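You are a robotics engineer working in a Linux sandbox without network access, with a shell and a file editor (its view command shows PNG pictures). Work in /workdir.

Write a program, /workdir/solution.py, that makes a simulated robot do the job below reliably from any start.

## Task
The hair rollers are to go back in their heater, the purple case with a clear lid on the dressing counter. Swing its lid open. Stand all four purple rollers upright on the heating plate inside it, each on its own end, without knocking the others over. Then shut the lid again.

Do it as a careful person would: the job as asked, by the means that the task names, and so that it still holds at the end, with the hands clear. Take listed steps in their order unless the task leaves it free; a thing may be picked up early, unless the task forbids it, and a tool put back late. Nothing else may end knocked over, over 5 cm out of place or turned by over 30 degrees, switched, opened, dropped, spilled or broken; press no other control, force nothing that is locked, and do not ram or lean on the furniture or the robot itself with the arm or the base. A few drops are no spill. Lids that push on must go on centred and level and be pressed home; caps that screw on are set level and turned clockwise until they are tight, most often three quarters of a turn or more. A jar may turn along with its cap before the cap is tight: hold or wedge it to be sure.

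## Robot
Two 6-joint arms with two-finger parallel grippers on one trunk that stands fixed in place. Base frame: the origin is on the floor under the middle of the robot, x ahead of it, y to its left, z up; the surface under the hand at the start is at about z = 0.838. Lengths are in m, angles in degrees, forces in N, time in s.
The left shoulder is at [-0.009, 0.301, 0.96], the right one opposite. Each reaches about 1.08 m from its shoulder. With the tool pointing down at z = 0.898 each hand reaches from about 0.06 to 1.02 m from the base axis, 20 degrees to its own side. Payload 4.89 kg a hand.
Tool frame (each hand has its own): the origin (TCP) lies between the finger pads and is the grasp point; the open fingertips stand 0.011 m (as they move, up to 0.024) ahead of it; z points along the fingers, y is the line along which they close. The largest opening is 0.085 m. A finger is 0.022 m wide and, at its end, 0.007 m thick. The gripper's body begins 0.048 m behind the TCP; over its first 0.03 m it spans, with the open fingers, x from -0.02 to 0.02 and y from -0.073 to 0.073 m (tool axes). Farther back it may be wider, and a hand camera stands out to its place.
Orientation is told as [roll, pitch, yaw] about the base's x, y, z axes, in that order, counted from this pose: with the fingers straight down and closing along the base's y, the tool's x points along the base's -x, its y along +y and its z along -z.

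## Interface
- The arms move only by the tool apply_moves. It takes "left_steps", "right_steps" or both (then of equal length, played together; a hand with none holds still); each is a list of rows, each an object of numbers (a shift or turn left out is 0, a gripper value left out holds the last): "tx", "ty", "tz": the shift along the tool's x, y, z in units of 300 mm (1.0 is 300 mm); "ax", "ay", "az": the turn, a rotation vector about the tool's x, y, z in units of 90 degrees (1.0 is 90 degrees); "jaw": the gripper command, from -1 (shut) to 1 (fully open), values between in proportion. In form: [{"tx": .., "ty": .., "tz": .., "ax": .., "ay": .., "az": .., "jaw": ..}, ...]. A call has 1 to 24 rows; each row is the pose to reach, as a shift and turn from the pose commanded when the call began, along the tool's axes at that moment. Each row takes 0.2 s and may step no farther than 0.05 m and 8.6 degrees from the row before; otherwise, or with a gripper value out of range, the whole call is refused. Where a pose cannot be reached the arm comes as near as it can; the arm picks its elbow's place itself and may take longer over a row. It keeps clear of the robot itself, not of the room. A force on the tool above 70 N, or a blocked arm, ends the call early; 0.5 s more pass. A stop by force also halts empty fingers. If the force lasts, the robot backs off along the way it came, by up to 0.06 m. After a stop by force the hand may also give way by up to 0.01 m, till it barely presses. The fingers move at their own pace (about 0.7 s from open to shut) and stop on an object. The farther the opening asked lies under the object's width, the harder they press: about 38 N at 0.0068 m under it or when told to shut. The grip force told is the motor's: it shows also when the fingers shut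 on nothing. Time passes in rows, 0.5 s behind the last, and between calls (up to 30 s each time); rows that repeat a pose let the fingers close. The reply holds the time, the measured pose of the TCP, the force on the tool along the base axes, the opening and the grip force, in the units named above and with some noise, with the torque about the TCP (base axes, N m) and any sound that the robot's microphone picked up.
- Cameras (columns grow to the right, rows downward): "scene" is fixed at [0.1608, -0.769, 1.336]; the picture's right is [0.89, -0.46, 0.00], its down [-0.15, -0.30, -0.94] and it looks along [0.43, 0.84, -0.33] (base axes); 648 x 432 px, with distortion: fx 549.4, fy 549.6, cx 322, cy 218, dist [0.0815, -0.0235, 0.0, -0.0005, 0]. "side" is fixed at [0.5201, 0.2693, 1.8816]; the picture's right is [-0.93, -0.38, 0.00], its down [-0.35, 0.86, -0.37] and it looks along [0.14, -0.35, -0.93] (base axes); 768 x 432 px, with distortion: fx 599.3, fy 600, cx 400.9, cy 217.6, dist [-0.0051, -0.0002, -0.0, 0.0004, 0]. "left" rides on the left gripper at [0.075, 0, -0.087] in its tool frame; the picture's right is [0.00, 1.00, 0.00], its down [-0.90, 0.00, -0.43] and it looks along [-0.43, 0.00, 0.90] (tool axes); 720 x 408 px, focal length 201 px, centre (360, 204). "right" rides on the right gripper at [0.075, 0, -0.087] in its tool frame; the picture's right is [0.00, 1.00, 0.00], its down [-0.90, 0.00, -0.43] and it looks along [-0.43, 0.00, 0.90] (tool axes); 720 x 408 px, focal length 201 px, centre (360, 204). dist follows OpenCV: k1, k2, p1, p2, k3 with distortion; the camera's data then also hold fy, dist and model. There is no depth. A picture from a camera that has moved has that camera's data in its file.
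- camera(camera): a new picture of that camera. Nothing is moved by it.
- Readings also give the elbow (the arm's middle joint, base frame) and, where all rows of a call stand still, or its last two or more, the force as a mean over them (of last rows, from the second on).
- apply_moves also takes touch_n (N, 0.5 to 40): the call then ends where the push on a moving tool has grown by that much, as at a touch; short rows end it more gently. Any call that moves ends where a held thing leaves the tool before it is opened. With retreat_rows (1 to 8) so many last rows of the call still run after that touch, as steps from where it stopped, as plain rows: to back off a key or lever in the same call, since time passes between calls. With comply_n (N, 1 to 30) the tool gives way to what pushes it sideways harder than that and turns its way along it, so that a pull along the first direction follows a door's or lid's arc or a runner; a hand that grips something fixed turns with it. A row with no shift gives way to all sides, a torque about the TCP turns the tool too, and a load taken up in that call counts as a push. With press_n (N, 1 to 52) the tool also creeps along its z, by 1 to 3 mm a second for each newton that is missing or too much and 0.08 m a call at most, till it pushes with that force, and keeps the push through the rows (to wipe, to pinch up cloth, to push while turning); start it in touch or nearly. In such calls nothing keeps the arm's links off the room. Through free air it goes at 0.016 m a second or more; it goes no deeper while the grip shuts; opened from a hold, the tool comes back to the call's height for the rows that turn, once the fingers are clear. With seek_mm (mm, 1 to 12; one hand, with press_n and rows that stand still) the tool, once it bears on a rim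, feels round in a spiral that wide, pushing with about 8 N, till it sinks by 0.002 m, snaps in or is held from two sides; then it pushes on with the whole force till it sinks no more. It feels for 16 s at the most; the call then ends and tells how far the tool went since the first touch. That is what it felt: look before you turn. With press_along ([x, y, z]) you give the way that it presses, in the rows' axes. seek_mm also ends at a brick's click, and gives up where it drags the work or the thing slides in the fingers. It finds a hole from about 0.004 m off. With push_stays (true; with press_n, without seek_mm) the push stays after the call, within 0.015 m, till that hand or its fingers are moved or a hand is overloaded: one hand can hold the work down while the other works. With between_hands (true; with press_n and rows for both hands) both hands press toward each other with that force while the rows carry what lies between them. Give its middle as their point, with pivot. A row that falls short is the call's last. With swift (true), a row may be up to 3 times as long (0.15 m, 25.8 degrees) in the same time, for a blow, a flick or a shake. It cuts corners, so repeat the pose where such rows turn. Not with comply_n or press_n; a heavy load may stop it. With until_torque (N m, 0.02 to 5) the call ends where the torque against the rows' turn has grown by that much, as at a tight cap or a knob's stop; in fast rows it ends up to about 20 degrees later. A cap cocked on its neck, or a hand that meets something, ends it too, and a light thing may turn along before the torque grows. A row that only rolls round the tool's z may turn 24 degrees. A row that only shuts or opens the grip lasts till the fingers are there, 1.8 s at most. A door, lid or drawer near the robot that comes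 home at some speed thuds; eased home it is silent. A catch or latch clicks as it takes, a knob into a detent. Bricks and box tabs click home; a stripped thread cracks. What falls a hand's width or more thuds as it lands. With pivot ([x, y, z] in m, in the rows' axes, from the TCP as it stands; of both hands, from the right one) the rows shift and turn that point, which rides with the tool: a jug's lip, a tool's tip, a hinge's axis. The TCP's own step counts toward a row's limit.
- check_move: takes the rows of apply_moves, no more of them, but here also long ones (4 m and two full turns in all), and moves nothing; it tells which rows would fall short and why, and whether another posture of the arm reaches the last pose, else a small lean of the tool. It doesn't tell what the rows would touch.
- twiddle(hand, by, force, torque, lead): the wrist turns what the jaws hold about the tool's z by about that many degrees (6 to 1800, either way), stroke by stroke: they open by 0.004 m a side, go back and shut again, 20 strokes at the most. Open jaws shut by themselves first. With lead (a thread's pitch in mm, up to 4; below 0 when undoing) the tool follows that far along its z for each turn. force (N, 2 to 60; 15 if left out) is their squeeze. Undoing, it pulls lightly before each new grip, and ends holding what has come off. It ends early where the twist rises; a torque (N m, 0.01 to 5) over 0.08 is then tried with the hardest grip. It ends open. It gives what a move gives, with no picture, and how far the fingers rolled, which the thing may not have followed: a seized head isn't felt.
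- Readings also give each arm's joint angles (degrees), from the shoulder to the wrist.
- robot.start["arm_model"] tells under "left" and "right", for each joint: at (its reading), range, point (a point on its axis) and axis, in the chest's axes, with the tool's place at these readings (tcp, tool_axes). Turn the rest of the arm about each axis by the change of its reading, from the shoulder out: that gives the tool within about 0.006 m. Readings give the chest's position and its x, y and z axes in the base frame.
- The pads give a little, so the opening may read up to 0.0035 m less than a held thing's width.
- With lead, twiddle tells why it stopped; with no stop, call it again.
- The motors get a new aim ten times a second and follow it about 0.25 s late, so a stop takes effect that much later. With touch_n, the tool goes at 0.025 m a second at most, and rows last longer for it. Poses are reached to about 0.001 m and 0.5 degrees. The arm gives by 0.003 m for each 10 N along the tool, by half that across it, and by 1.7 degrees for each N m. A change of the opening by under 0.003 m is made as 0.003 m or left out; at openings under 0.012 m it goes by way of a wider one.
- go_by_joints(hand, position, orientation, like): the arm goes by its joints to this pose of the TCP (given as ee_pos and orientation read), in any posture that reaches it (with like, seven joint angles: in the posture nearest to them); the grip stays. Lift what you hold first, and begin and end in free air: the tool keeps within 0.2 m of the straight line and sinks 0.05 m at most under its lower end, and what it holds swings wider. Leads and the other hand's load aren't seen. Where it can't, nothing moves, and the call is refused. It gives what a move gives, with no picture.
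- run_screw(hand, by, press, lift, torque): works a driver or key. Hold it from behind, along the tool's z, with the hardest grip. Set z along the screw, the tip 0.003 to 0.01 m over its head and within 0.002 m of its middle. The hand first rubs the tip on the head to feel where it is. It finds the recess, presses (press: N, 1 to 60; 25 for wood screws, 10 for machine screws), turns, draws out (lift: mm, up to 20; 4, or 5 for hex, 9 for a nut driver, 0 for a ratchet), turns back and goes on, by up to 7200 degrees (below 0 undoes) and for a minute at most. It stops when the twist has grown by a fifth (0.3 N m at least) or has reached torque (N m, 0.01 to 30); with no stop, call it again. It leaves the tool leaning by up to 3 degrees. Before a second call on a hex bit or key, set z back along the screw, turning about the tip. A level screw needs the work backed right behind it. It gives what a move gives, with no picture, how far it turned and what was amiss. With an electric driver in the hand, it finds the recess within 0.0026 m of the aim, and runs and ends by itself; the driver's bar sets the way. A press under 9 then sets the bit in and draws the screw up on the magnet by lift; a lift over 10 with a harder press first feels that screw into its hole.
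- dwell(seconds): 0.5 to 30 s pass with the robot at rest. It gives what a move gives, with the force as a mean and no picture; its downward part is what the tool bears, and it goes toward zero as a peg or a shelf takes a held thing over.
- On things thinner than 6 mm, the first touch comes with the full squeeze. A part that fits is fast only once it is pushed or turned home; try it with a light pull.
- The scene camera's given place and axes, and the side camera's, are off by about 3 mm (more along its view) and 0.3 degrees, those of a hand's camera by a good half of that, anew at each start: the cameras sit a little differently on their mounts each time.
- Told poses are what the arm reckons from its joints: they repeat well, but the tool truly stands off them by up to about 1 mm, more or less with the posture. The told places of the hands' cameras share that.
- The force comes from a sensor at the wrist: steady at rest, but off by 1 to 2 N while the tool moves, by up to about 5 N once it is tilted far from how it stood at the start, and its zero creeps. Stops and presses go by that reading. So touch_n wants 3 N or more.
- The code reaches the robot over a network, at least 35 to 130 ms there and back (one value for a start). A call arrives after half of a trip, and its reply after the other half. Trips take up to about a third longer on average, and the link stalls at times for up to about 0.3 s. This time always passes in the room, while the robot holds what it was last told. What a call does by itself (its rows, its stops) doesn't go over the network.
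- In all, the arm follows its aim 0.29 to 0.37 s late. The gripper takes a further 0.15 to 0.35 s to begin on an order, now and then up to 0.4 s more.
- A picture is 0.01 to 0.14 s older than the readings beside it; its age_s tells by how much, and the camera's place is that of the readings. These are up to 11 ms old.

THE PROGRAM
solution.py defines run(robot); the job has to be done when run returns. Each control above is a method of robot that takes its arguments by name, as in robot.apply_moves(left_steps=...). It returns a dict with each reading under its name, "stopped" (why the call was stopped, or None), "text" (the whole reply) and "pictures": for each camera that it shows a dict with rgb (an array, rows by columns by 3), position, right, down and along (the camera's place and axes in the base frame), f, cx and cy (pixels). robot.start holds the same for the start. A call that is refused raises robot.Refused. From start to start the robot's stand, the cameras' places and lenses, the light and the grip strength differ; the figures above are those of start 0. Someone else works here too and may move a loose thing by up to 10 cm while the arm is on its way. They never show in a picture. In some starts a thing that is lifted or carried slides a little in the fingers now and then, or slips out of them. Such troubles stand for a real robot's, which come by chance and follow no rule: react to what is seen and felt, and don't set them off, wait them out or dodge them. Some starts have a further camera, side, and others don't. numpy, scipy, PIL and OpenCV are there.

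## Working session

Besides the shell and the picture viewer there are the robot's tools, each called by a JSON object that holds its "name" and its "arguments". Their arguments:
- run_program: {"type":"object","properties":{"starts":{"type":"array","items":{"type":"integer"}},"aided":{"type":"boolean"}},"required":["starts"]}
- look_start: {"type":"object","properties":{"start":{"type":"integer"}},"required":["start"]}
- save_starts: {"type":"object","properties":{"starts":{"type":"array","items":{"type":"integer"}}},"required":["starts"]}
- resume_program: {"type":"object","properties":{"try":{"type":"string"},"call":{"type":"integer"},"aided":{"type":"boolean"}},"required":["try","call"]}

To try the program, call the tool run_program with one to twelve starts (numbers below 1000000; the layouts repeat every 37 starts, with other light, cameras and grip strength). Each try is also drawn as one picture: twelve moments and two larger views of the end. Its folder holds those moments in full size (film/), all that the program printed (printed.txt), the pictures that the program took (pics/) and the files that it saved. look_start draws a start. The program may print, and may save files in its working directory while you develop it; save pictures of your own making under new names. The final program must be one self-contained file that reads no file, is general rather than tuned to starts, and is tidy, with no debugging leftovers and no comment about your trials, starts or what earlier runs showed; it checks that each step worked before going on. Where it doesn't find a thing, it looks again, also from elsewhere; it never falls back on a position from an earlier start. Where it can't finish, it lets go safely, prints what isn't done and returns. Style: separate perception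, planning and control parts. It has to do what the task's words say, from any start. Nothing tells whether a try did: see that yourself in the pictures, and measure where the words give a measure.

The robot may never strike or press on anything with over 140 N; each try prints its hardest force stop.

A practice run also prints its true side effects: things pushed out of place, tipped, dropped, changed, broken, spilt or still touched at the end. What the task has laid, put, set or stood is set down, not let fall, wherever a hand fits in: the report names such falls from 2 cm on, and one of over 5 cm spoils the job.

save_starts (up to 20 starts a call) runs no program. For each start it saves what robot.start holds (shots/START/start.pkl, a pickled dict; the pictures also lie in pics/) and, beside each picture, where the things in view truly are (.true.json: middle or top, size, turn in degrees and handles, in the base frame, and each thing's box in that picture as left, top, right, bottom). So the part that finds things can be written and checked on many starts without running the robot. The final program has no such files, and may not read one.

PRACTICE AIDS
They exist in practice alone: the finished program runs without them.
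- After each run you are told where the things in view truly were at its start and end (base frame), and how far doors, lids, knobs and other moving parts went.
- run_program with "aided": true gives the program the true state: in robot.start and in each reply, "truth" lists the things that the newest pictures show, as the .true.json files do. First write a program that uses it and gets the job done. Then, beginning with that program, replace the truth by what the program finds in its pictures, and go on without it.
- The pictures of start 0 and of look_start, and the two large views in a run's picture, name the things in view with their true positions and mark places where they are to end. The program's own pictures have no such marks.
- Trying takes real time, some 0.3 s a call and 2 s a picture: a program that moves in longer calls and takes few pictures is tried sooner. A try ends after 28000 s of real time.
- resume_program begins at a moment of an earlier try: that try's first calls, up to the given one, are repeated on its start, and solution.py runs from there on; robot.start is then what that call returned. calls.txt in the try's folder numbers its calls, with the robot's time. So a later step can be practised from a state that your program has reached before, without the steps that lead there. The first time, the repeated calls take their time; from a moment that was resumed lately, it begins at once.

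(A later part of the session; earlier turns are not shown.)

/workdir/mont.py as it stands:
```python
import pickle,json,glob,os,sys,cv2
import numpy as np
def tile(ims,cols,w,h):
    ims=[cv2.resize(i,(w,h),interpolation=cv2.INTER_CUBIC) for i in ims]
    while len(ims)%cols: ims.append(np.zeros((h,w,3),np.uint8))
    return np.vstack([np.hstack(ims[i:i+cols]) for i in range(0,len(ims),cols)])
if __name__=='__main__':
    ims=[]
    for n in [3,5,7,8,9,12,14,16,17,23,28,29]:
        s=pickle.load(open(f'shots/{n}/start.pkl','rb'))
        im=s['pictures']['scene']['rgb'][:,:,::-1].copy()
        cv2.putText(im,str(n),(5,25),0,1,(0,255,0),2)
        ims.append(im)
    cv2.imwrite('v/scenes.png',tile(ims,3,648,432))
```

```bash
cd /workdir && ls runs/007_start0 && head -c 9000 runs/007_start0/trace.txt | cut -c1-330
```

```text
calls.txt
film
film.png
log.pkl
pics
printed.txt
solution.py
trace.txt
       find_case Case(0.8526 -0.0731 0.9 0.0) q=0.96   1.6s
1    l 4.4 [0.4193, 0.4803, 1.218] [0.1, 0.1, 0.0] F [0.5, -0.3, 0.3] op 0.0604 0.0   
2    r 7.7 [0.7866, -0.0302, 1.0621] [-0.1, -14.7, 0.8] F [-0.6, -0.1, -0.1] op 0.06 0.0   
3 pic 0 inspect_case TRUE L-0.0 R[0.515, 0.081, 0.87]t0 R[0.515, -0.019, 0.87]t0 R[0.515, -0.119, 0.87]t0 R[0.455, -0.199, 0.87]t0 C[0.85, -0.07]y0
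4    r 9.2 [0.7885, -0.1187, 1.063] [0.2, -15.5, 0.7] F [-0.3, 0.1, 0.4] op 0.0604 0.0   
5 pic 1 inspect_case TRUE L-0.0 R[0.515, 0.081, 0.87]t0 R[0.515, -0.019, 0.87]t0 R[0.515, -0.119, 0.87]t0 R[0.455, -0.199, 0.87]t0 C[0.85, -0.07]y0
       find_case Case(0.8509 -0.0705 -0.2 0.0) q=0.84   0.4s
6    r 11.4 [0.688, -0.0702, 0.9906] [-0.3, -44.6, 0.2] F [-0.3, -0.5, 0.7] op 0.0604 0.1   
7 pic 2 swing_lid.measure_lid TRUE L-0.0 R[0.515, 0.081, 0.87]t0 R[0.515, -0.019, 0.87]t0 R[0.515, -0.119, 0.87]t0 R[0.455, -0.199, 0.87]t0 C[0.85, -0.07]y0
       find_lid Case(0.8509 -0.0703 -0.2 0.7)   0.1s
8    r 12.5 [0.6891, -0.0704, 0.9898] [-0.1, -45.2, 0.0] F [0.1, -0.3, 1.2] op 0.0604 0.1   
9    r 16.8 [0.7545, -0.07, 0.9296] [-0.1, -45.2, 0.0] F [-0.1, -0.4, 1.1] op 0.0604 0.0 {'touch_n': 4.0}  
10    r 18.9 [0.754, -0.0699, 0.9294] [-0.1, -45.0, 0.0] F [-1.6, -1.0, 1.0] op 0.0401 37.8   
11    r 24.3 [0.9181, -0.0721, 1.0783] [0.3, -35.9, -0.5] F [-2.0, 0.2, -2.9] op 0.0401 37.4   
12    r 25.4 [0.9389, -0.0711, 1.0759] [0.0, -35.4, -0.3] F [-2.6, 0.0, -4.5] op 0.0401 37.6   
13    r 27.9 [0.939, -0.0712, 1.0761] [0.0, -35.4, -0.3] F [-0.5, 0.0, 0.6] op 0.0604 0.0   
14    r 29.4 [0.8732, -0.0705, 1.0978] [-0.2, -35.9, -0.2] F [0.2, -0.4, 0.2] op 0.0604 0.2   
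15    r 30.5 [0.8737, -0.0099, 1.0969] [0.0, -35.4, -0.4] F [-0.3, -0.2, 0.1] op 0.0604 0.1   
16 pic 3 swing_lid.measure_lid TRUE L99.5 R[0.515, 0.081, 0.87]t0 R[0.515, -0.019, 0.87]t0 R[0.515, -0.119, 0.87]t0 R[0.455, -0.199, 0.87]t0 C[0.853, -0.071]y0
17    r 32.1 [0.8742, -0.1311, 1.0959] [0.1, -35.6, 0.2] F [-0.1, -0.1, 0.3] op 0.0604 0.0   
18 pic 4 swing_lid.measure_lid TRUE L99.5 R[0.515, 0.081, 0.87]t0 R[0.515, -0.019, 0.87]t0 R[0.515, -0.119, 0.87]t0 R[0.455, -0.199, 0.87]t0 C[0.853, -0.071]y0
       find_lid Case(0.8509 -0.0707 -0.2 50.5)   0.3s
19    r 34.4 [0.7869, -0.0247, 1.0624] [0.0, -14.9, -0.4] F [-0.1, 0.0, 0.0] op 0.0604 0.0   
20 pic 5 inspect_case TRUE L99.5 R[0.515, 0.081, 0.87]t0 R[0.515, -0.019, 0.87]t0 R[0.515, -0.119, 0.87]t0 R[0.455, -0.199, 0.87]t0 C[0.853, -0.071]y0
21    r 36.0 [0.7853, -0.1159, 1.0637] [0.1, -15.0, -0.4] F [-0.4, 0.5, 0.1] op 0.0604 0.0   
22 pic 6 inspect_case TRUE L99.5 R[0.515, 0.081, 0.87]t0 R[0.515, -0.019, 0.87]t0 R[0.515, -0.119, 0.87]t0 R[0.455, -0.199, 0.87]t0 C[0.853, -0.071]y0
       find_case Case(0.8530 -0.0713 -0.4 50.5) q=0.91   0.4s
23    r 38.1 [0.7508, -0.0101, 1.0861] [-0.2, -40.2, -0.2] F [0.2, 0.0, 0.8] op 0.0604 0.0   
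24 pic 7 swing_lid.measure_lid TRUE L99.5 R[0.515, 0.081, 0.87]t0 R[0.515, -0.019, 0.87]t0 R[0.515, -0.119, 0.87]t0 R[0.455, -0.199, 0.87]t0 C[0.853, -0.071]y0
25    r 39.7 [0.7501, -0.1308, 1.0859] [0.0, -40.3, -0.2] F [0.1, 0.2, 0.8] op 0.0604 0.1   
26 pic 8 swing_lid.measure_lid TRUE L99.5 R[0.515, 0.081, 0.87]t0 R[0.515, -0.019, 0.87]t0 R[0.515, -0.119, 0.87]t0 R[0.455, -0.199, 0.87]t0 C[0.853, -0.071]y0
       find_lid Case(0.8531 -0.0712 -0.4 98.3)   0.3s
27    r 41.5 [0.8713, -0.072, 1.0982] [0.0, -35.7, -0.5] F [-0.8, -0.3, 0.8] op 0.0604 0.1   
28    r 45.0 [0.9363, -0.071, 1.0774] [0.1, -35.9, -0.5] F [-0.6, -0.5, 0.7] op 0.0604 0.0 {'touch_n': 4.0}  
29    r 46.5 [0.9371, -0.0714, 1.077] [0.1, -35.7, -0.5] F [0.3, -0.7, 0.6] op 0.0401 37.7   
30    r 47.3 [0.9404, -0.0715, 1.0766] [0.1, -35.3, -0.5] F [-1.6, 1.6, 0.7] op 0.0401 37.3   
31    r 48.6 [0.9407, -0.072, 1.0766] [0.1, -35.3, -0.5] F [-0.7, -0.1, 0.6] op 0.0604 0.0   
32    r 50.1 [0.8763, -0.0717, 1.0967] [0.2, -35.5, -0.5] F [0.2, -0.4, 0.1] op 0.0604 0.1   
33    r 51.2 [0.8755, -0.0116, 1.0958] [-0.2, -35.7, -0.3] F [-0.2, -0.2, 0.6] op 0.0604 0.0   
34 pic 9 swing_lid.measure_lid TRUE L100.8 R[0.515, 0.081, 0.87]t0 R[0.515, -0.019, 0.87]t0 R[0.515, -0.119, 0.87]t0 R[0.455, -0.199, 0.87]t0 C[0.854, -0.071]y-1
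35    r 52.7 [0.876, -0.1315, 1.0966] [0.0, -35.8, -0.2] F [0.2, 0.0, 0.7] op 0.0604 0.1   
36 pic 10 swing_lid.measure_lid TRUE L100.8 R[0.515, 0.081, 0.87]t0 R[0.515, -0.019, 0.87]t0 R[0.515, -0.119, 0.87]t0 R[0.455, -0.199, 0.87]t0 C[0.854, -0.071]y-1
       find_lid Case(0.8530 -0.0714 -0.4 49.3)   0.2s
37    r 54.9 [0.788, -0.0256, 1.0638] [-0.2, -14.6, -0.3] F [0.1, -0.8, 0.4] op 0.0604 0.1   
38 pic 11 inspect_case TRUE L100.8 R[0.515, 0.081, 0.87]t0 R[0.515, -0.019, 0.87]t0 R[0.515, -0.119, 0.87]t0 R[0.455, -0.199, 0.87]t0 C[0.854, -0.071]y-1
39    r 56.5 [0.7881, -0.1162, 1.0624] [0.2, -14.9, -0.5] F [0.0, -0.1, 0.2] op 0.0604 0.1   
40 pic 12 inspect_case TRUE L100.8 R[0.515, 0.081, 0.87]t0 R[0.515, -0.019, 0.87]t0 R[0.515, -0.119, 0.87]t0 R[0.455, -0.199, 0.87]t0 C[0.854, -0.071]y-1
       find_case Case(0.8535 -0.0714 -0.6 49.3) q=0.91   0.3s
41    r 58.3 [0.7488, -0.0106, 1.0846] [-0.2, -40.5, -0.3] F [-0.1, -0.1, 0.6] op 0.0604 0.1   
42 pic 13 swing_lid.measure_lid TRUE L100.8 R[0.515, 0.081, 0.87]t0 R[0.515, -0.019, 0.87]t0 R[0.515, -0.119, 0.87]t0 R[0.455, -0.199, 0.87]t0 C[0.854, -0.071]y-1
43    r 59.9 [0.7479, -0.1305, 1.0853] [0.4, -40.3, -1.0] F [-0.2, -0.3, 0.5] op 0.0604 0.0   
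44 pic 14 swing_lid.measure_lid TRUE L100.8 R[0.515, 0.081, 0.87]t0 R[0.515, -0.019, 0.87]t0 R[0.515, -0.119, 0.87]t0 R[0.455, -0.199, 0.87]t0 C[0.854, -0.071]y-1
       find_lid Case(0.8535 -0.0714 -0.6 99.2)   0.3s
45    r 61.7 [0.8741, -0.071, 1.0968] [-0.4, -35.5, -0.4] F [-0.4, -0.5, 0.3] op 0.0604 0.0   
46    r 65.2 [0.939, -0.0721, 1.0768] [0.2, -35.8, -0.7] F [-0.6, -0.6, 1.1] op 0.0604 0.3 {'touch_n': 4.0}  
47    r 67.2 [0.9392, -0.0721, 1.0767] [0.2, -35.7, -0.7] F [0.0, -1.0, 1.0] op 0.0401 37.7   
48    r 68.1 [0.9413, -0.0723, 1.0761] [0.1, -35.5, -0.8] F [-0.8, 0.2, 0.7] op 0.0401 37.9   
49    r 69.4 [0.9413, -0.0723, 1.0761] [0.1, -35.5, -0.8] F [-0.5, -0.4, 0.4] op 0.0604 0.1   
50    r 70.9 [0.8769, -0.0725, 1.0968] [-0.3, -35.6, 0.0] F [0.1, -0.6, 0.6] op 0.0604 0.0   
51    r 72.0 [0.8767, -0.0112, 1.0967] [0.2, -35.5, -0.8] F [-0.4, -0.8, 0.6] op 0.0604 0.1   
52 pic 15 swing_lid.measure_lid TRUE L101.8 R[0.515, 0.081, 0.87]t0 R[0.515, -0.019, 0.87]t0 R[0.515, -0.119, 0.87]t0 R[0.455, -0.199, 0.87]t0 C[0.854, -0.071]y-1
53    r 73.5 [0.8759, -0.132, 1.0964] [0.3, -35.6, -0.8] F [0.6, -0.2, 0.1] op 0.0604 0.0   
54 pic 16 swing_lid.measure_lid TRUE L101.8 R[0.515, 0.081, 0.87]t0 R[0.515, -0.019, 0.87]t0 R[0.515, -0.119, 0.87]t0 R[0.455, -0.199, 0.87]t0 C[0.854, -0.071]y-1
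       find_lid Case(0.8535 -0.0718 -0.6 49.2)   0.2s
55    r 75.7 [0.7887, -0.0257, 1.0627] [-0.3, -14.9, -0.5] F [0.0, -0.4, 0.0] op 0.0604 0.1   
56 pic 17 inspect_case TRUE L101.8 R[0.515, 0.081, 0.87]t0 R[0.515, -0.019, 0.87]t0 R[0.515, -0.119, 0.87]t0 R[0.455, -0.199, 0.87]t0 C[0.854, -0.071]y-1
57    r 77.2 [0.7887, -0.1162, 1.0628] [-0.3, -14.9, -0.5] F [-0.1, 0.2, 0.2] op 0.0604 0.0   
58 pic 18 inspect_case TRUE L101.8 R[0.515, 0.081, 0.87]t0 R[0.515, -0.019, 0.87]t0 R[0.515, -0.119, 0.87]t0 R[0.455, -0.199, 0.87]t0 C[0.854, -0.071]y-1
       find_case Case(0.8534 -0.0719 -0.8 49.2) q=0.91   0.4s
59    r 79.2 [0.7489, -0.0105, 1.0852] [0.4, -40.2, -1.0] F [-0.2, -0.6, 0.7] op 0.0604 0.1   
60 pic 19 swing_lid.measure_lid TRUE L101.8 R[0.515, 0.081, 0.87]t0 R[0.515, -0.019, 0.87]t0 R[0.515, -0.119, 0.87]t0 R[0.455, -0.199, 0.87]t0 C[0.854, -0.071]y-1
61    r 81.0 [0.7471, -0.1296, 1.085] [-0.1, -40.6, -0.6] F [0.1, -0.2, 0.8] op 0.0604 0.1   
62 pic 20 swing_lid.measure_lid TRUE L101.8 R[0.515, 0.081, 0.87]t0 R[0.515, -0.019, 0.87]t0 R[0.515, -0.119, 0.87]t0 R[0.455, -0.199, 0.87]t0 C[0.854, -0.071]y-1
       find_lid Case(0.8534 -0.0718 -0.8 99.4)   0.4s
63    r 83.2 [0.8748, -0.0734, 1.0971] [-0.2, -35.3, -0.9] F [-0.3, -0.3, 0.6] op 0.0604 0.0   
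64    r 86.6 [0.9404, -0.0731, 1.0761] [0.4, -35.5, -1.1] F [-0.5, 0.1, 0.8] op 0.0604 0.0 {'touch_n': 4.0}  
65    r 88.5 [0.9404, -0.0729, 1.0763] [0.4, -35.6, -1.1] F [-0.3, 0.1, 0.9] op 0.0401 37.5   
66    r 89.4 [0.9413, -0.0728, 1.0761] [0.3, -35.3, -1.0] F [-0.4, 0.7, 0.8] op 0.0401 37.4   
67    r 90.9 [0.9412, -0.073, 1.0763] [0.0, -35.8, -0.8] F [-0.5, -0.2, 0.8] op 0.0604 0.0   
68    r 92.4 [0.8765, -0.0727, 1.0967] [-0.2, -35.2, -0.6] F [0.2, -0.6, 0.3] op 0.0604 0.0   
69    r 94.3 [0.8772, -0.0128, 1.0971] [0.4, -35.3, -0.9] F [-0.1, 0.1, 0.2] op 0.0604 0.1   
70 pic 21 swing_lid.measure_lid TRUE L102.0 R[0.515, 0.081, 0.87]t0 R[0.515, -0.019, 0.87]t0 R[0.515, -0.119, 0.87]t0 R[0.455, -0.199, 0.87]t0 C[0.854, -0.072]y-1
71    r 96.7 [0.8754, -0.1308, 1.0962] [-0.4, -35.7, -0.4] F [-0.5, -0.2, 1.0] op 0.0604 0.1   
72 pic 22 swing_lid.measure_lid TRUE L102.0 R[0.515, 0.081, 0.87]t0 R[0.515, -0.019, 0.87]t0 R[0.515, -0.119, 0.87]t0 R[0.455, -0.199, 0.87]t0 C[0.854, -0.072]y-1
```

```bash
cd /workdir && sed -n 1,90p runs/007_start1/trace.txt | cut -c1-250
```

```text
       find_case Case(0.8516 0.0301 1.2 0.0) q=0.95   1.2s
1    r 3.7 [0.4187, -0.4801, 1.2179] [0.1, -0.1, 0.0] F [-0.2, 0.1, 0.2] op 0.0605 0.0   
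2    l 6.9 [0.7857, 0.0736, 1.0622] [0.1, -14.8, 0.8] F [-0.2, -0.3, 0.4] op 0.0605 0.2   
3 pic 0 inspect_case TRUE L-0.0 R[0.515, 0.181, 0.87]t0 R[0.515, 0.081, 0.87]t0 R[0.515, -0.019, 0.87]t0 R[0.455, -0.099, 0.87]t0 C[0.85, 0.03]y0
4    l 8.5 [0.7876, -0.016, 1.0632] [-0.1, -15.2, 1.4] F [0.2, -0.6, 0.2] op 0.0605 0.1   
5 pic 1 inspect_case TRUE L-0.0 R[0.515, 0.181, 0.87]t0 R[0.515, 0.081, 0.87]t0 R[0.515, -0.019, 0.87]t0 R[0.455, -0.099, 0.87]t0 C[0.85, 0.03]y0
       find_case Case(0.8510 0.0292 0.2 0.0) q=0.80   0.3s
6    l 10.6 [0.6891, 0.0286, 0.9906] [-0.3, -44.9, 0.7] F [0.4, -2.1, 0.2] op 0.0605 0.1   
7 pic 2 swing_lid.measure_lid TRUE L-0.0 R[0.515, 0.181, 0.87]t0 R[0.515, 0.081, 0.87]t0 R[0.515, -0.019, 0.87]t0 R[0.455, -0.099, 0.87]t0 C[0.85, 0.03]y0
       find_lid Case(0.8510 0.0296 0.2 0.3)   0.1s
8    l 11.7 [0.6891, 0.0286, 0.9896] [0.4, -45.1, -0.3] F [0.2, -1.9, 0.6] op 0.0605 0.0   
9    l 15.9 [0.7536, 0.0289, 0.9299] [-0.2, -44.8, 0.6] F [0.4, -1.6, 0.6] op 0.0605 0.0 {'touch_n': 4.0}  
10    l 17.9 [0.7537, 0.0294, 0.9302] [-0.2, -44.8, 0.5] F [-0.1, -1.6, 0.9] op 0.04 39.6   
11    l 23.4 [0.918, 0.0287, 1.0807] [0.3, -36.1, -0.2] F [0.2, -0.6, 2.7] op 0.04 39.9   
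12    l 24.4 [0.938, 0.0287, 1.0782] [0.1, -36.1, 0.2] F [-0.1, -2.5, 5.4] op 0.04 39.2   
13    l 26.7 [0.9381, 0.0287, 1.0782] [0.1, -36.1, 0.2] F [0.0, -1.4, 1.2] op 0.0599 0.0   
14    l 28.2 [0.8745, 0.0295, 1.0931] [-0.3, -35.3, 0.4] F [0.3, -1.9, 0.0] op 0.0599 0.2   
15    l 29.2 [0.8734, 0.0899, 1.0972] [0.0, -35.5, 0.2] F [-0.5, -1.6, 0.4] op 0.0599 0.1   
16 pic 3 swing_lid.measure_lid TRUE L98.7 R[0.515, 0.181, 0.87]t0 R[0.515, 0.081, 0.87]t0 R[0.515, -0.019, 0.87]t0 R[0.455, -0.099, 0.87]t0 C[0.853, 0.028]y0
17    l 30.8 [0.8746, -0.0309, 1.096] [0.2, -35.4, 0.2] F [0.1, -1.1, 0.6] op 0.0599 0.1   
18 pic 4 swing_lid.measure_lid TRUE L98.7 R[0.515, 0.181, 0.87]t0 R[0.515, 0.081, 0.87]t0 R[0.515, -0.019, 0.87]t0 R[0.455, -0.099, 0.87]t0 C[0.853, 0.028]y0
       find_lid Case(0.8510 0.0274 0.2 50.5)   0.3s
19    l 33.0 [0.7855, 0.0738, 1.063] [-0.2, -15.2, 0.2] F [0.2, -0.3, 0.4] op 0.0599 0.0   
20 pic 5 inspect_case TRUE L98.7 R[0.515, 0.181, 0.87]t0 R[0.515, 0.081, 0.87]t0 R[0.515, -0.019, 0.87]t0 R[0.455, -0.099, 0.87]t0 C[0.853, 0.028]y0
21    l 34.5 [0.7863, -0.0167, 1.0631] [0.1, -14.6, 0.6] F [-0.1, 0.0, 0.0] op 0.0599 0.1   
22 pic 6 inspect_case TRUE L98.7 R[0.515, 0.181, 0.87]t0 R[0.515, 0.081, 0.87]t0 R[0.515, -0.019, 0.87]t0 R[0.455, -0.099, 0.87]t0 C[0.853, 0.028]y0
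       find_case Case(0.8525 0.0284 0.2 50.5) q=0.91   0.4s
23    l 37.3 [0.7515, 0.088, 1.0862] [0.0, -40.2, -0.2] F [0.2, -1.4, 0.3] op 0.0599 0.1   
24 pic 7 swing_lid.measure_lid TRUE L98.7 R[0.515, 0.181, 0.87]t0 R[0.515, 0.081, 0.87]t0 R[0.515, -0.019, 0.87]t0 R[0.455, -0.099, 0.87]t0 C[0.853, 0.028]y0
25    l 39.7 [0.7508, -0.0306, 1.0873] [-0.1, -40.5, 0.5] F [-0.2, -1.3, 0.6] op 0.0599 0.0   
26 pic 8 swing_lid.measure_lid TRUE L98.7 R[0.515, 0.181, 0.87]t0 R[0.515, 0.081, 0.87]t0 R[0.515, -0.019, 0.87]t0 R[0.455, -0.099, 0.87]t0 C[0.853, 0.028]y0
       find_lid Case(0.8525 0.0285 0.2 101.0)   0.3s
27    l 42.6 [0.8769, 0.0272, 1.0949] [0.3, -35.3, 0.0] F [-0.2, -1.6, 0.6] op 0.0599 0.1   
28    l 46.0 [0.943, 0.0286, 1.0761] [-0.4, -35.4, 0.5] F [-0.3, -1.0, 1.0] op 0.0599 0.1 {'touch_n': 4.0}  
29    l 47.9 [0.9431, 0.0286, 1.0761] [-0.4, -35.4, 0.5] F [0.4, -1.1, 1.0] op 0.04 39.3   
30    l 48.7 [0.9411, 0.0287, 1.0763] [-0.4, -35.9, 0.5] F [1.6, -1.0, 1.1] op 0.04 39.3   
31    l 50.1 [0.9406, 0.0288, 1.0763] [-0.1, -35.5, 0.3] F [-0.2, -1.2, 0.7] op 0.0599 0.1   
32    l 51.6 [0.8757, 0.0287, 1.0958] [-0.1, -35.5, 0.3] F [0.9, -1.4, 0.3] op 0.0599 0.1   
33    l 52.6 [0.8749, 0.0878, 1.0972] [0.4, -35.8, 0.0] F [0.0, -1.7, 0.9] op 0.0599 0.0   
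34 pic 9 swing_lid.measure_lid TRUE L99.4 R[0.515, 0.181, 0.87]t0 R[0.515, 0.081, 0.87]t0 R[0.515, -0.019, 0.87]t0 R[0.455, -0.099, 0.87]t0 C[0.853, 0.028]y0
35    l 54.2 [0.8752, -0.0311, 1.0969] [-0.1, -35.3, 0.2] F [0.0, -0.5, 0.8] op 0.0599 0.0   
36 pic 10 swing_lid.measure_lid TRUE L99.4 R[0.515, 0.181, 0.87]t0 R[0.515, 0.081, 0.87]t0 R[0.515, -0.019, 0.87]t0 R[0.455, -0.099, 0.87]t0 C[0.853, 0.028]y0
       find_lid Case(0.8525 0.0276 0.2 49.3)   0.2s
37    l 56.3 [0.7879, 0.0732, 1.0628] [0.1, -14.8, -0.1] F [-0.1, -0.8, 0.8] op 0.0599 0.0   
38 pic 11 inspect_case TRUE L99.4 R[0.515, 0.181, 0.87]t0 R[0.515, 0.081, 0.87]t0 R[0.515, -0.019, 0.87]t0 R[0.455, -0.099, 0.87]t0 C[0.853, 0.028]y0
39    l 57.8 [0.7874, -0.017, 1.0632] [-0.1, -15.2, 0.5] F [0.2, -0.4, 0.1] op 0.0599 0.0   
40 pic 12 inspect_case TRUE L99.4 R[0.515, 0.181, 0.87]t0 R[0.515, 0.081, 0.87]t0 R[0.515, -0.019, 0.87]t0 R[0.455, -0.099, 0.87]t0 C[0.853, 0.028]y0
       find_case Case(0.8528 0.0284 0.1 49.3) q=0.90   0.3s
41    l 60.6 [0.7487, 0.088, 1.0851] [0.3, -40.0, -0.3] F [0.3, -1.6, 0.6] op 0.0599 0.0   
42 pic 13 swing_lid.measure_lid TRUE L99.4 R[0.515, 0.181, 0.87]t0 R[0.515, 0.081, 0.87]t0 R[0.515, -0.019, 0.87]t0 R[0.455, -0.099, 0.87]t0 C[0.853, 0.028]y0
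43    l 62.9 [0.7478, -0.0319, 1.0853] [-0.1, -40.8, 0.2] F [0.4, -2.0, 0.8] op 0.0599 0.0   
44 pic 14 swing_lid.measure_lid TRUE L99.4 R[0.515, 0.181, 0.87]t0 R[0.515, 0.081, 0.87]t0 R[0.515, -0.019, 0.87]t0 R[0.455, -0.099, 0.87]t0 C[0.853, 0.028]y0
       find_lid Case(0.8528 0.0285 0.1 100.8)   0.3s
45    l 65.2 [0.8779, 0.0295, 1.0961] [0.0, -35.2, 0.4] F [-0.6, -1.2, 0.6] op 0.0599 0.1   
46    l 68.7 [0.9429, 0.0288, 1.0753] [-0.3, -35.6, 0.1] F [0.0, -1.8, 0.6] op 0.0599 0.0 {'touch_n': 4.0}  
47    l 70.7 [0.9427, 0.0289, 1.0752] [-0.2, -35.5, 0.1] F [0.1, -1.8, 0.2] op 0.04 39.6   
48    l 71.6 [0.9418, 0.0287, 1.0755] [-0.2, -35.7, 0.1] F [1.2, 0.5, -1.8] op 0.04 39.5   
49    l 72.8 [0.9401, 0.028, 1.0769] [0.0, -35.4, 0.1] F [0.2, -1.5, 0.7] op 0.0605 0.1   
50    l 74.4 [0.8759, 0.028, 1.0963] [0.0, -35.4, 0.1] F [-0.2, -1.4, 0.9] op 0.0605 0.1   
51    l 75.5 [0.8758, 0.0885, 1.0964] [-0.1, -35.4, 0.1] F [0.1, -1.7, 0.4] op 0.0605 0.0   
52 pic 15 swing_lid.measure_lid TRUE L100.0 R[0.515, 0.181, 0.87]t0 R[0.515, 0.081, 0.87]t0 R[0.515, -0.019, 0.87]t0 R[0.455, -0.099, 0.87]t0 C[0.853, 0.028]y0
53    l 77.0 [0.8763, -0.0307, 1.0961] [0.4, -35.8, 0.0] F [0.4, -1.3, 0.8] op 0.0605 0.0   
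54 pic 16 swing_lid.measure_lid TRUE L100.0 R[0.515, 0.181, 0.87]t0 R[0.515, 0.081, 0.87]t0 R[0.515, -0.019, 0.87]t0 R[0.455, -0.099, 0.87]t0 C[0.853, 0.028]y0
       find_lid Case(0.8528 0.0273 0.1 50.3)   0.3s
55    l 79.2 [0.787, 0.0726, 1.0623] [-0.1, -14.8, 0.4] F [-0.1, -0.6, 0.3] op 0.0605 0.1   
56 pic 17 inspect_case TRUE L100.0 R[0.515, 0.181, 0.87]t0 R[0.515, 0.081, 0.87]t0 R[0.515, -0.019, 0.87]t0 R[0.455, -0.099, 0.87]t0 C[0.853, 0.028]y0
57    l 80.8 [0.7881, -0.0172, 1.0633] [-0.1, -14.9, 0.4] F [0.3, -0.5, 0.1] op 0.0605 0.1   
58 pic 18 inspect_case TRUE L100.0 R[0.515, 0.181, 0.87]t0 R[0.515, 0.081, 0.87]t0 R[0.515, -0.019, 0.87]t0 R[0.455, -0.099, 0.87]t0 C[0.853, 0.028]y0
       find_case Case(0.8528 0.0281 0.3 50.3) q=0.91   0.4s
59    l 83.7 [0.7513, 0.0871, 1.0867] [0.0, -40.4, 0.2] F [0.9, -1.7, 0.4] op 0.0605 0.1   
60 pic 19 swing_lid.measure_lid TRUE L100.0 R[0.515, 0.181, 0.87]t0 R[0.515, 0.081, 0.87]t0 R[0.515, -0.019, 0.87]t0 R[0.455, -0.099, 0.87]t0 C[0.853, 0.028]y0
61    l 86.1 [0.7497, -0.0307, 1.0861] [0.0, -40.4, 0.2] F [0.6, -1.5, 0.8] op 0.0605 0.1   
62 pic 20 swing_lid.measure_lid TRUE L100.0 R[0.515, 0.181, 0.87]t0 R[0.515, 0.081, 0.87]t0 R[0.515, -0.019, 0.87]t0 R[0.455, -0.099, 0.87]t0 C[0.853, 0.028]y0
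       find_lid Case(0.8528 0.0285 0.3 100.6)   0.3s
63    l 89.0 [0.8765, 0.0273, 1.0954] [0.0, -35.4, 0.0] F [0.0, -1.5, 0.3] op 0.0605 0.1   
64    l 92.5 [0.9426, 0.0283, 1.076] [0.0, -35.4, 0.5] F [0.3, -1.3, 0.6] op 0.0605 0.2 {'touch_n': 4.0}  
65    l 93.9 [0.9427, 0.0284, 1.076] [0.0, -35.4, 0.5] F [1.0, -1.3, 0.6] op 0.04 39.7   
66    l 94.8 [0.9407, 0.0285, 1.0762] [-0.1, -35.6, 0.5] F [0.6, -2.0, 0.3] op 0.04 39.7   
67    l 96.2 [0.9409, 0.0285, 1.0762] [-0.1, -35.5, 0.5] F [0.4, -1.6, 0.4] op 0.0599 0.1   
68    l 97.7 [0.8759, 0.0288, 1.0961] [0.1, -35.3, -0.2] F [0.4, -1.4, 0.5] op 0.0599 0.0   
69    l 98.7 [0.8748, 0.0878, 1.0973] [-0.3, -35.7, 0.5] F [-0.1, -0.9, 0.5] op 0.0599 0.0   
70 pic 21 swing_lid.measure_lid TRUE L99.5 R[0.515, 0.181, 0.87]t0 R[0.515, 0.081, 0.87]t0 R[0.515, -0.019, 0.87]t0 R[0.455, -0.099, 0.87]t0 C[0.853, 0.028]y0
71    l 100.2 [0.8761, -0.0314, 1.095] [0.1, -35.4, 0.5] F [0.2, -1.2, 0.5] op 0.0599 0.0   
72 pic 22 swing_lid.measure_lid TRUE L99.5 R[0.515, 0.181, 0.87]t0 R[0.515, 0.081, 0.87]t0 R[0.515, -0.019, 0.87]t0 R[0.455, -0.099, 0.87]t0 C[0.853, 0.028]y0
       find_lid Case(0.8528 0.0276 0.3 49.2)   0.3s
73    l 102.4 [0.788, 0.0732, 1.0642] [0.1, -15.1, -0.2] F [0.0, -0.6, 0.4] op 0.0599 0.1   
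74 pic 23 inspect_case TRUE L99.5 R[0.515, 0.181, 0.87]t0 R[0.515, 0.081, 0.87]t0 R[0.515, -0.019, 0.87]t0 R[0.455, -0.099, 0.87]t0 C[0.853, 0.028]y0
75    l 104.0 [0.7881, -0.0169, 1.063] [0.2, -15.1, 0.3] F [-0.1, -0.8, 0.4] op 0.0599 0.0   
76 pic 24 inspect_case TRUE L99.5 R[0.515, 0.181, 0.87]t0 R[0.515, 0.081, 0.87]t0 R[0.515, -0.019, 0.87]t0 R[0.455, -0.099, 0.87]t0 C[0.853, 0.028]y0
       find_case Case(0.8528 0.0283 0.2 49.2) q=0.91   0.3s
```

```bash
cd /workdir && cat showlog.py && cat pl.py && cat data.py && python3 showlog.py runs/007_start0 '[3,4,7,8]'
```

```text
import pickle,sys,cv2,numpy as np
from mont import tile
log=pickle.load(open(sys.argv[1]+'/log.pkl','rb'))
idx=eval(sys.argv[2]);ims=[]
for i in idx:
    im=log[i][2]['rgb'][:,:,::-1].copy();cv2.putText(im,f'{i} {log[i][0]} {log[i][1]}',(5,20),0,0.6,(0,255,0),2);ims.append(im)
cv2.imwrite('v/c.png',tile(ims,3,648,367))
import numpy as np,time
exec(open('/workdir/src/a_shapes.py').read()+open('/workdir/src/b_perception.py').read())
from data import *
from mont import tile
np.set_printoptions(suppress=True,linewidth=200,precision=2)
def mkview(l,mount=None):
    tag,c,p,t,r=l
    v=View(p,Pose(np.array(r[c+'_ee_pos']),turn('xyz',r[c+'_orientation'])@FINGERS_DOWN),r[c+'_opening']);v.rgb=p['rgb']
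    if mount: mount.correct(v)
    return v
def mount_for(log):
    m=CameraMount()
    for l in log:
        if l[1]==log[0][1] and l[0] in('tabfar','tabnear','above'): mkview(l,m)
    return m
def case_truth(l):
    t=l[3];lid=get(t,'heated roller set lid')[0];c=get(t,'heated roller set')[0]
    return Case(c['centre'][0],c['centre'][1],c['yaw']+90,lid['now'])
def pick(log,t,k=0): return [l for l in log if l[0]==t and l[1]==log[0][1]][k]
def overlay(v,L,crop=(0,0,720,408),sc=1,gamma=0.7):
    x0,y0,x1,y1=crop
    im=cv2.resize((255*(v.rgb[y0:y1,x0:x1,::-1]/255.)**gamma).astype(np.uint8),None,fx=sc,fy=sc,interpolation=cv2.INTER_CUBIC)
    for lab,h in L:
        cv2.polylines(im,[np.round(((v.outline(h)-[x0,y0]+.5)*sc-.5)*16).astype(np.int32)],True,[(255,255,0),(0,255,0),(0,255,0),(0,255,255),(0,128,255),(0,255,0),(0,0,255),(0,255,0),(255,128,0)][lab],1,cv2.LINE_AA,4)
    return im
import pickle,glob,numpy as np
RUNS=sorted(glob.glob('/workdir/runs/005_*')+glob.glob('/workdir/runs/006_*'),key=lambda s:int(s.split('start')[1]))
def logs(sel=None):
    for r in RUNS:
        n=int(r.split('start')[1])
        if sel is None or n in sel: yield n,pickle.load(open(r+'/log.pkl','rb'))
def get(truth,name): return [t for t in truth if t['name']==name]
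```

View /workdir/v/c.png

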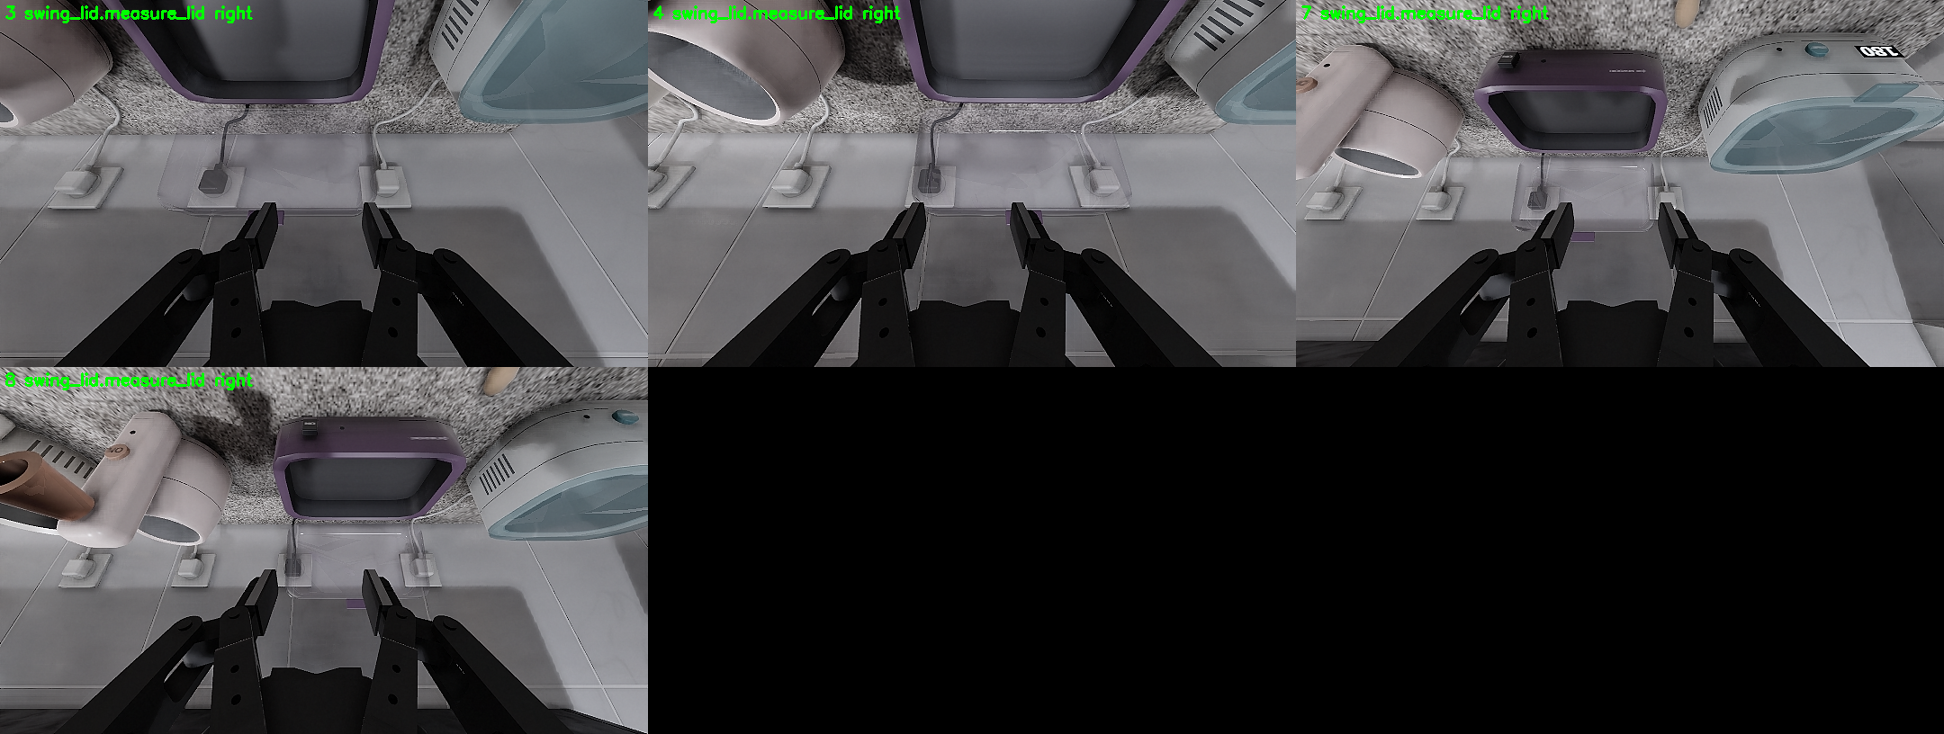

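```bash
cd /workdir && grep -n -B14 -A3 '>>> Looking' runs/007_start0/trace.txt | sed -E 's/R\[[^]]*\]t0 ?//g' | cut -c1-230
```

```text
255-218 pic 71 inspect_case TRUE L101.9 C[0.855, -0.074]y-2
256-219    r 276.9 [0.7879, -0.1158, 1.0632] [0.1, -15.1, -2.4] F [-0.3, -0.2, 0.1] op 0.0604 0.2   
257-220 pic 72 inspect_case TRUE L101.9 C[0.855, -0.074]y-2
258-       find_case Case(0.8545 -0.0742 -2.4 49.1) q=0.91   0.4s
259-221    r 279.0 [0.7515, -0.0102, 1.0851] [0.1, -40.0, -2.4] F [-0.1, -0.7, 0.2] op 0.0604 0.1   
260-222 pic 73 swing_lid.measure_lid TRUE L101.9 C[0.855, -0.074]y-2
261-223    r 281.4 [0.747, -0.1286, 1.0839] [-0.2, -40.4, -2.2] F [-0.1, -0.5, 0.5] op 0.0604 0.1   
262-224 pic 74 swing_lid.measure_lid TRUE L101.9 C[0.855, -0.074]y-2
263-       find_lid Case(0.8545 -0.0742 -2.4 98.6)   0.3s
264-225    r 283.3 [0.8736, -0.0759, 1.099] [-0.2, -35.8, -2.6] F [-0.5, -0.3, 0.6] op 0.0604 0.1   
265-226    r 286.8 [0.9388, -0.0769, 1.0766] [0.1, -35.4, -2.2] F [-0.6, -0.3, 0.5] op 0.0604 0.0 {'touch_n': 4.0}  
266-227    r 288.6 [0.9388, -0.0769, 1.0765] [0.1, -35.5, -2.2] F [-0.2, -0.3, 0.3] op 0.0 25.1   
267-228    r 290.3 [0.9388, -0.0769, 1.0766] [0.2, -35.5, -2.2] F [-0.2, -0.3, 0.3] op 0.06 0.0   
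268-229    r 291.4 [0.874, -0.0754, 1.0971] [0.2, -35.6, -2.7] F [0.5, -0.5, 0.0] op 0.06 0.0   
269:>>> Looking again: the tab was missed
270-230    r 292.9 [0.7906, -0.0265, 1.0636] [-0.3, -15.2, -2.4] F [0.0, -0.4, 0.2] op 0.06 0.1   
271-231 pic 75 inspect_case TRUE L102.6 C[0.855, -0.074]y-2
272-232    r 294.4 [0.7885, -0.1164, 1.0624] [0.0, -15.1, -2.4] F [0.4, -0.1, -0.3] op 0.06 0.1   
--
409-332    r 425.2 [0.7883, -0.1157, 1.063] [0.2, -14.9, -2.2] F [0.0, 0.0, 0.1] op 0.0604 0.1   
410-333 pic 110 inspect_case TRUE L102.9 C[0.855, -0.074]y-2
411-       find_case Case(0.8543 -0.0738 -2.4 98.6) q=0.80   0.6s
412-       find_rollers [R([0.8334, -0.0109, 0.905] t=0), R([0.8761, -0.14, 0.905] t=0), R([0.8785, -0.0545, 0.905] t=0), R([0.8305, -0.0951, 0.905] t=0)]  ('Q', [0.949999988079071, 0.9100000262260437, 0.9200000166893005, 0.899999
413-334    r 428.1 [0.8754, -0.0143, 1.0976] [0.0, -35.6, -2.4] F [0.0, -0.1, 0.8] op 0.0604 0.0   
414-335 pic 111 shut_lid.swing_lid.measure_lid TRUE L102.9 C[0.855, -0.074]y-2
415-336    r 429.8 [0.872, -0.1355, 1.0979] [0.1, -35.7, -2.4] F [0.0, 0.1, 0.7] op 0.0604 0.1   
416-337 pic 112 shut_lid.swing_lid.measure_lid TRUE L102.9 C[0.855, -0.074]y-2
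417-       find_lid Case(0.8543 -0.0736 -2.4 48.7)   0.3s
418-338    r 431.9 [0.7482, -0.0692, 1.0833] [-0.6, -40.3, -2.1] F [-0.1, -0.5, 0.4] op 0.0604 0.0   
419-339    r 435.7 [0.813, -0.0714, 1.0439] [0.0, -40.4, -2.5] F [-0.2, 0.0, 0.7] op 0.0604 0.2 {'touch_n': 4.0}  
420-340    r 437.4 [0.8129, -0.0713, 1.0438] [0.0, -40.4, -2.5] F [-0.4, 0.0, 0.8] op 0.0 30.4   
421-341    r 438.9 [0.813, -0.0713, 1.0438] [0.0, -40.4, -2.5] F [-0.2, 0.2, 0.8] op 0.0604 0.0   
422-342    r 440.2 [0.7481, -0.0693, 1.0847] [0.1, -40.5, -2.5] F [0.4, -0.4, 0.5] op 0.0604 0.1   
423:>>> Looking again: the tab was missed
424-343    r 441.8 [0.7913, -0.0263, 1.0632] [0.0, -14.8, -2.3] F [0.0, -0.6, 0.3] op 0.0604 0.0   
425-344 pic 113 inspect_case TRUE L102.9 C[0.855, -0.074]y-2
426-345    r 443.4 [0.7875, -0.1163, 1.0627] [0.2, -15.0, -2.8] F [0.1, 0.5, 0.2] op 0.0604 0.0   
```

```bash
cd /workdir && n=$(grep -n '>>> SET' runs/007_start0/trace.txt | head -1 | cut -d: -f1); sed -n "$((n-42)),$((n+14))p" runs/007_start0/trace.txt | sed -E 's/TRUE.*//' | cut -c1-250; echo ...; tail -32 runs/007_start0/trace.txt | sed -E 's/R\[[^]]*\]t0 ?//g' | cut -c1-230
```

```text
220 pic 72 inspect_case 
       find_case Case(0.8545 -0.0742 -2.4 49.1) q=0.91   0.4s
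221    r 279.0 [0.7515, -0.0102, 1.0851] [0.1, -40.0, -2.4] F [-0.1, -0.7, 0.2] op 0.0604 0.1   
222 pic 73 swing_lid.measure_lid 
223    r 281.4 [0.747, -0.1286, 1.0839] [-0.2, -40.4, -2.2] F [-0.1, -0.5, 0.5] op 0.0604 0.1   
224 pic 74 swing_lid.measure_lid 
       find_lid Case(0.8545 -0.0742 -2.4 98.6)   0.3s
225    r 283.3 [0.8736, -0.0759, 1.099] [-0.2, -35.8, -2.6] F [-0.5, -0.3, 0.6] op 0.0604 0.1   
226    r 286.8 [0.9388, -0.0769, 1.0766] [0.1, -35.4, -2.2] F [-0.6, -0.3, 0.5] op 0.0604 0.0 {'touch_n': 4.0}  
227    r 288.6 [0.9388, -0.0769, 1.0765] [0.1, -35.5, -2.2] F [-0.2, -0.3, 0.3] op 0.0 25.1   
228    r 290.3 [0.9388, -0.0769, 1.0766] [0.2, -35.5, -2.2] F [-0.2, -0.3, 0.3] op 0.06 0.0   
229    r 291.4 [0.874, -0.0754, 1.0971] [0.2, -35.6, -2.7] F [0.5, -0.5, 0.0] op 0.06 0.0   
>>> Looking again: the tab was missed
230    r 292.9 [0.7906, -0.0265, 1.0636] [-0.3, -15.2, -2.4] F [0.0, -0.4, 0.2] op 0.06 0.1   
231 pic 75 inspect_case 
232    r 294.4 [0.7885, -0.1164, 1.0624] [0.0, -15.1, -2.4] F [0.4, -0.1, -0.3] op 0.06 0.1   
233 pic 76 inspect_case 
       find_case Case(0.8544 -0.0738 -2.3 98.6) q=0.91   0.5s
       find_rollers []  ('Q', []) 0.0s
234    r 297.1 [0.5849, -0.1346, 1.1089] [0.1, 0.2, 0.1] F [-0.1, -0.1, -0.2] op 0.06 0.1   
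235 pic 77 search_counter 
236    r 299.7 [0.5838, -0.0142, 1.1073] [0.0, 0.3, 0.1] F [0.2, -0.1, 0.0] op 0.06 0.1   
237 pic 78 search_counter 
       find_rollers [R([0.4541, -0.1994, 0.87] t=0), R([0.5146, 0.0805, 0.87] t=0), R([0.5142, -0.1193, 0.87] t=0)]  ('Q', [0.949999988079071, 0.949999988079071, 0.9300000071525574]) 0.6s
238    r 302.5 [0.5121, -0.1195, 0.949] [-0.1, -20.1, -2.3] F [0.0, -0.3, 0.6] op 0.06 0.1   
239 pic 79 pick 
       fit_roller R([0.5154, -0.1191, 0.87] t=0) q=0.86   0.0s
240    r 305.7 [0.5127, -0.1186, 0.8899] [-0.1, -20.1, -2.3] F [0.3, -0.4, 0.7] op 0.06 0.0 {'touch_n': 4.0}  
241 pic 80 pick 
       fit_roller R([0.5147, -0.1191, 0.87] t=0) q=0.95   0.0s
242    r 307.2 [0.5127, -0.1186, 0.8899] [-0.1, -20.1, -2.3] F [0.4, -0.4, 1.0] op 0.03 38.1   
243    r 308.9 [0.5131, -0.1194, 1.0135] [-0.1, -20.0, -2.3] F [-0.1, -0.1, -0.4] op 0.03 37.9   
244    r 310.0 [0.5129, -0.1179, 1.0147] [-0.1, -20.1, -2.3] F [0.1, -0.1, -0.5] op 0.03 38.1   
245 pic 81 pick 
       find_held_roller R([0.5151, -0.118, 0.9954] t=3 [0.06, -0.0, 1.0]) q=0.98 exp R([0.5156, -0.118, 0.9948] t=0)  0.0s
246    r 312.8 [0.7938, -0.0722, 1.0287] [0.3, -20.2, -2.5] F [-0.3, -0.2, -0.5] op 0.03 37.6   
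247 pic 82 put_in_case 
       find_case Case(0.8544 -0.0741 -2.4 98.6) q=0.91   0.6s
       find_held_roller R([0.7956, -0.0722, 1.0093] t=4 [0.07, -0.01, 1.0]) q=0.78 exp R([0.7965, -0.0722, 1.0088] t=0 [-0.0, -0.01, 1.0])  0.1s
248    r 315.2 [0.8736, -0.1376, 0.9505] [-0.3, -20.1, -2.3] F [-0.1, -0.4, 0.2] op 0.03 38.0   
249    r 318.0 [0.8733, -0.1382, 0.9256] [0.2, -20.2, -2.5] F [0.2, -0.3, 0.9] op 0.03 37.0 {'touch_n': 3.5} stopped in row 11 (right hand): the force on the tool changed by as much as was asked; the commanded pose now  
250    r 319.1 [0.8728, -0.138, 0.9256] [0.2, -20.2, -2.5] F [-0.3, 0.1, 0.9] op 0.03 37.7 {'touch_n': 3.5} stopped in row 3 (right hand): the force on the tool changed by as much as was asked; the commanded pose now l 
>>> SET True [-0.3 -0.1  0.7]
251    r 320.6 [0.8728, -0.138, 0.9256] [0.2, -20.2, -2.5] F [-0.2, -0.2, 0.8] op 0.0445 0.0   
252    r 322.0 [0.8729, -0.138, 0.9852] [0.2, -20.1, -2.5] F [-0.3, -0.3, -0.3] op 0.0445 0.0   
253    r 323.1 [0.8733, -0.138, 1.0132] [0.2, -20.1, -2.5] F [0.0, -0.3, -0.4] op 0.0445 0.0   
254    r 325.0 [0.7907, -0.026, 1.0626] [0.0, -15.0, -2.5] F [-0.3, -0.6, 0.0] op 0.0604 0.1   
255 pic 83 inspect_case 
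256    r 326.6 [0.788, -0.1166, 1.0637] [0.0, -15.0, -2.0] F [0.0, 0.1, -0.2] op 0.0604 0.1   
257 pic 84 inspect_case 
       find_case Case(0.8544 -0.0739 -2.3 98.6) q=0.91   0.7s
       find_rollers [R([0.8757, -0.1406, 0.905] t=0)]  ('Q', [0.8899999856948853]) 0.2s
258    r 329.6 [0.585, -0.1337, 1.1084] [0.0, -0.1, 0.0] F [-0.1, -0.3, -0.3] op 0.0604 0.1   
259 pic 85 search_counter 
260    r 331.3 [0.5842, -0.0134, 1.1077] [-0.1, -0.1, 0.0] F [-0.4, -0.4, -0.1] op 0.0604 0.1   
261 pic 86 search_counter 
       find_rollers [R([0.4544, -0.1993, 0.87] t=0), R([0.5149, 0.0806, 0.87] t=0)]  ('Q', [0.949999988079071, 0.949999988079071]) 0.6s
...
346 pic 114 inspect_case TRUE L102.9 C[0.855, -0.074]y-2
       find_case Case(0.8543 -0.0739 -2.4 48.7) q=0.79   0.5s
347    r 445.4 [0.7499, -0.0099, 1.0844] [-0.3, -40.4, -2.1] F [0.0, -0.6, 0.5] op 0.0604 0.0   
348 pic 115 shut_lid.swing_lid.measure_lid TRUE L102.9 C[0.855, -0.074]y-2
349    r 447.0 [0.7464, -0.1289, 1.0835] [-0.1, -40.4, -2.1] F [-0.4, 0.3, 1.1] op 0.0604 0.1   
350 pic 116 shut_lid.swing_lid.measure_lid TRUE L102.9 C[0.855, -0.074]y-2
       find_lid Case(0.8543 -0.0741 -2.4 100.8)   0.4s
351    r 449.1 [0.8789, -0.0752, 1.0963] [0.4, -35.3, -2.8] F [-0.6, -0.4, 0.9] op 0.0604 0.1   
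352    r 452.6 [0.9442, -0.0776, 1.076] [0.5, -35.4, -2.7] F [0.0, -0.2, 0.3] op 0.0604 0.2 {'touch_n': 4.0}  
353    r 454.7 [0.9447, -0.0775, 1.0761] [0.0, -35.6, -2.4] F [1.4, 0.9, 0.8] op 0.0401 37.7   
354    r 460.2 [0.7577, -0.0699, 0.9519] [0.0, -44.4, -2.1] F [-4.6, -0.3, 2.8] op 0.0401 37.3   
355    r 461.3 [0.7572, -0.0704, 0.9318] [-0.1, -44.5, -2.3] F [-4.3, 1.7, 2.2] op 0.0401 36.9   
356    r 462.7 [0.7593, -0.0706, 0.9308] [-0.4, -44.9, -2.1] F [-0.2, 0.0, 1.0] op 0.0604 0.1   
357    r 464.4 [0.6927, -0.0674, 0.9911] [0.1, -44.6, -2.4] F [0.7, -0.3, 0.5] op 0.0604 0.0   
358    r 465.3 [0.6927, -0.0672, 0.991] [0.4, -45.2, -2.6] F [0.6, -0.1, 0.3] op 0.0604 0.0   
359 pic 117 shut_lid.swing_lid.measure_lid TRUE L2.4 C[0.861, -0.075]y-2
       find_lid Case(0.8543 -0.0739 -2.4 4.1)   0.1s
360    r 466.4 [0.6928, -0.0673, 1.0133] [0.4, -45.2, -2.6] F [0.3, -0.1, 0.0] op 0.0604 0.1   
361    r 468.1 [0.824, -0.0731, 1.0375] [-0.3, -19.7, -2.6] F [0.1, 0.2, 0.0] op 0.0 30.3   
362    r 470.9 [0.8245, -0.0726, 0.9929] [0.2, -19.9, -2.7] F [-0.2, -0.2, 1.5] op 0.0 27.9 {'touch_n': 4.0} stopped in row 11 (right hand): the force on the tool changed by as much as was asked; the commanded pose now  
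363    r 471.9 [0.8245, -0.0725, 0.9929] [0.1, -20.0, -2.4] F [0.0, -0.2, 1.7] op 0.0 28.2 {'touch_n': 4.0} stopped in row 2 (right hand): the force on the tool changed by as much as was asked; the commanded pose now l 
>>> TOUCH [-0.02986055  0.00015582  0.1549    ]
364    r 474.6 [0.8247, -0.0723, 0.9928] [0.2, -20.2, -2.4] F [-0.4, -0.9, 7.5] op 0.0 27.6 {'press_n': 8}  
>>> PRESS [-0.02966893  0.00036386  0.1548    ]
365    r 475.7 [0.8246, -0.0724, 1.0333] [0.1, -20.0, -2.3] F [0.1, -0.2, 0.1] op 0.0 30.9   
366    r 476.9 [0.7914, -0.0265, 1.0631] [-0.2, -15.0, -2.2] F [-0.1, -0.5, -0.3] op 0.0604 0.0   
367 pic 118 shut_lid.inspect_case TRUE L-0.0 C[0.861, -0.075]y-2
368    r 478.5 [0.7875, -0.1156, 1.0628] [-0.2, -15.0, -2.2] F [-0.2, 0.4, 0.3] op 0.0604 0.0   
369 pic 119 shut_lid.inspect_case TRUE L-0.0 C[0.861, -0.075]y-2
       find_case Case(0.8605 -0.0754 -2.4 4.1) q=0.75   0.5s
370    r 483.1 [0.4178, -0.4791, 1.2175] [0.2, 0.0, -0.2] F [0.1, 0.2, 0.0] op 0.0604 0.0   
>>> Done.
```

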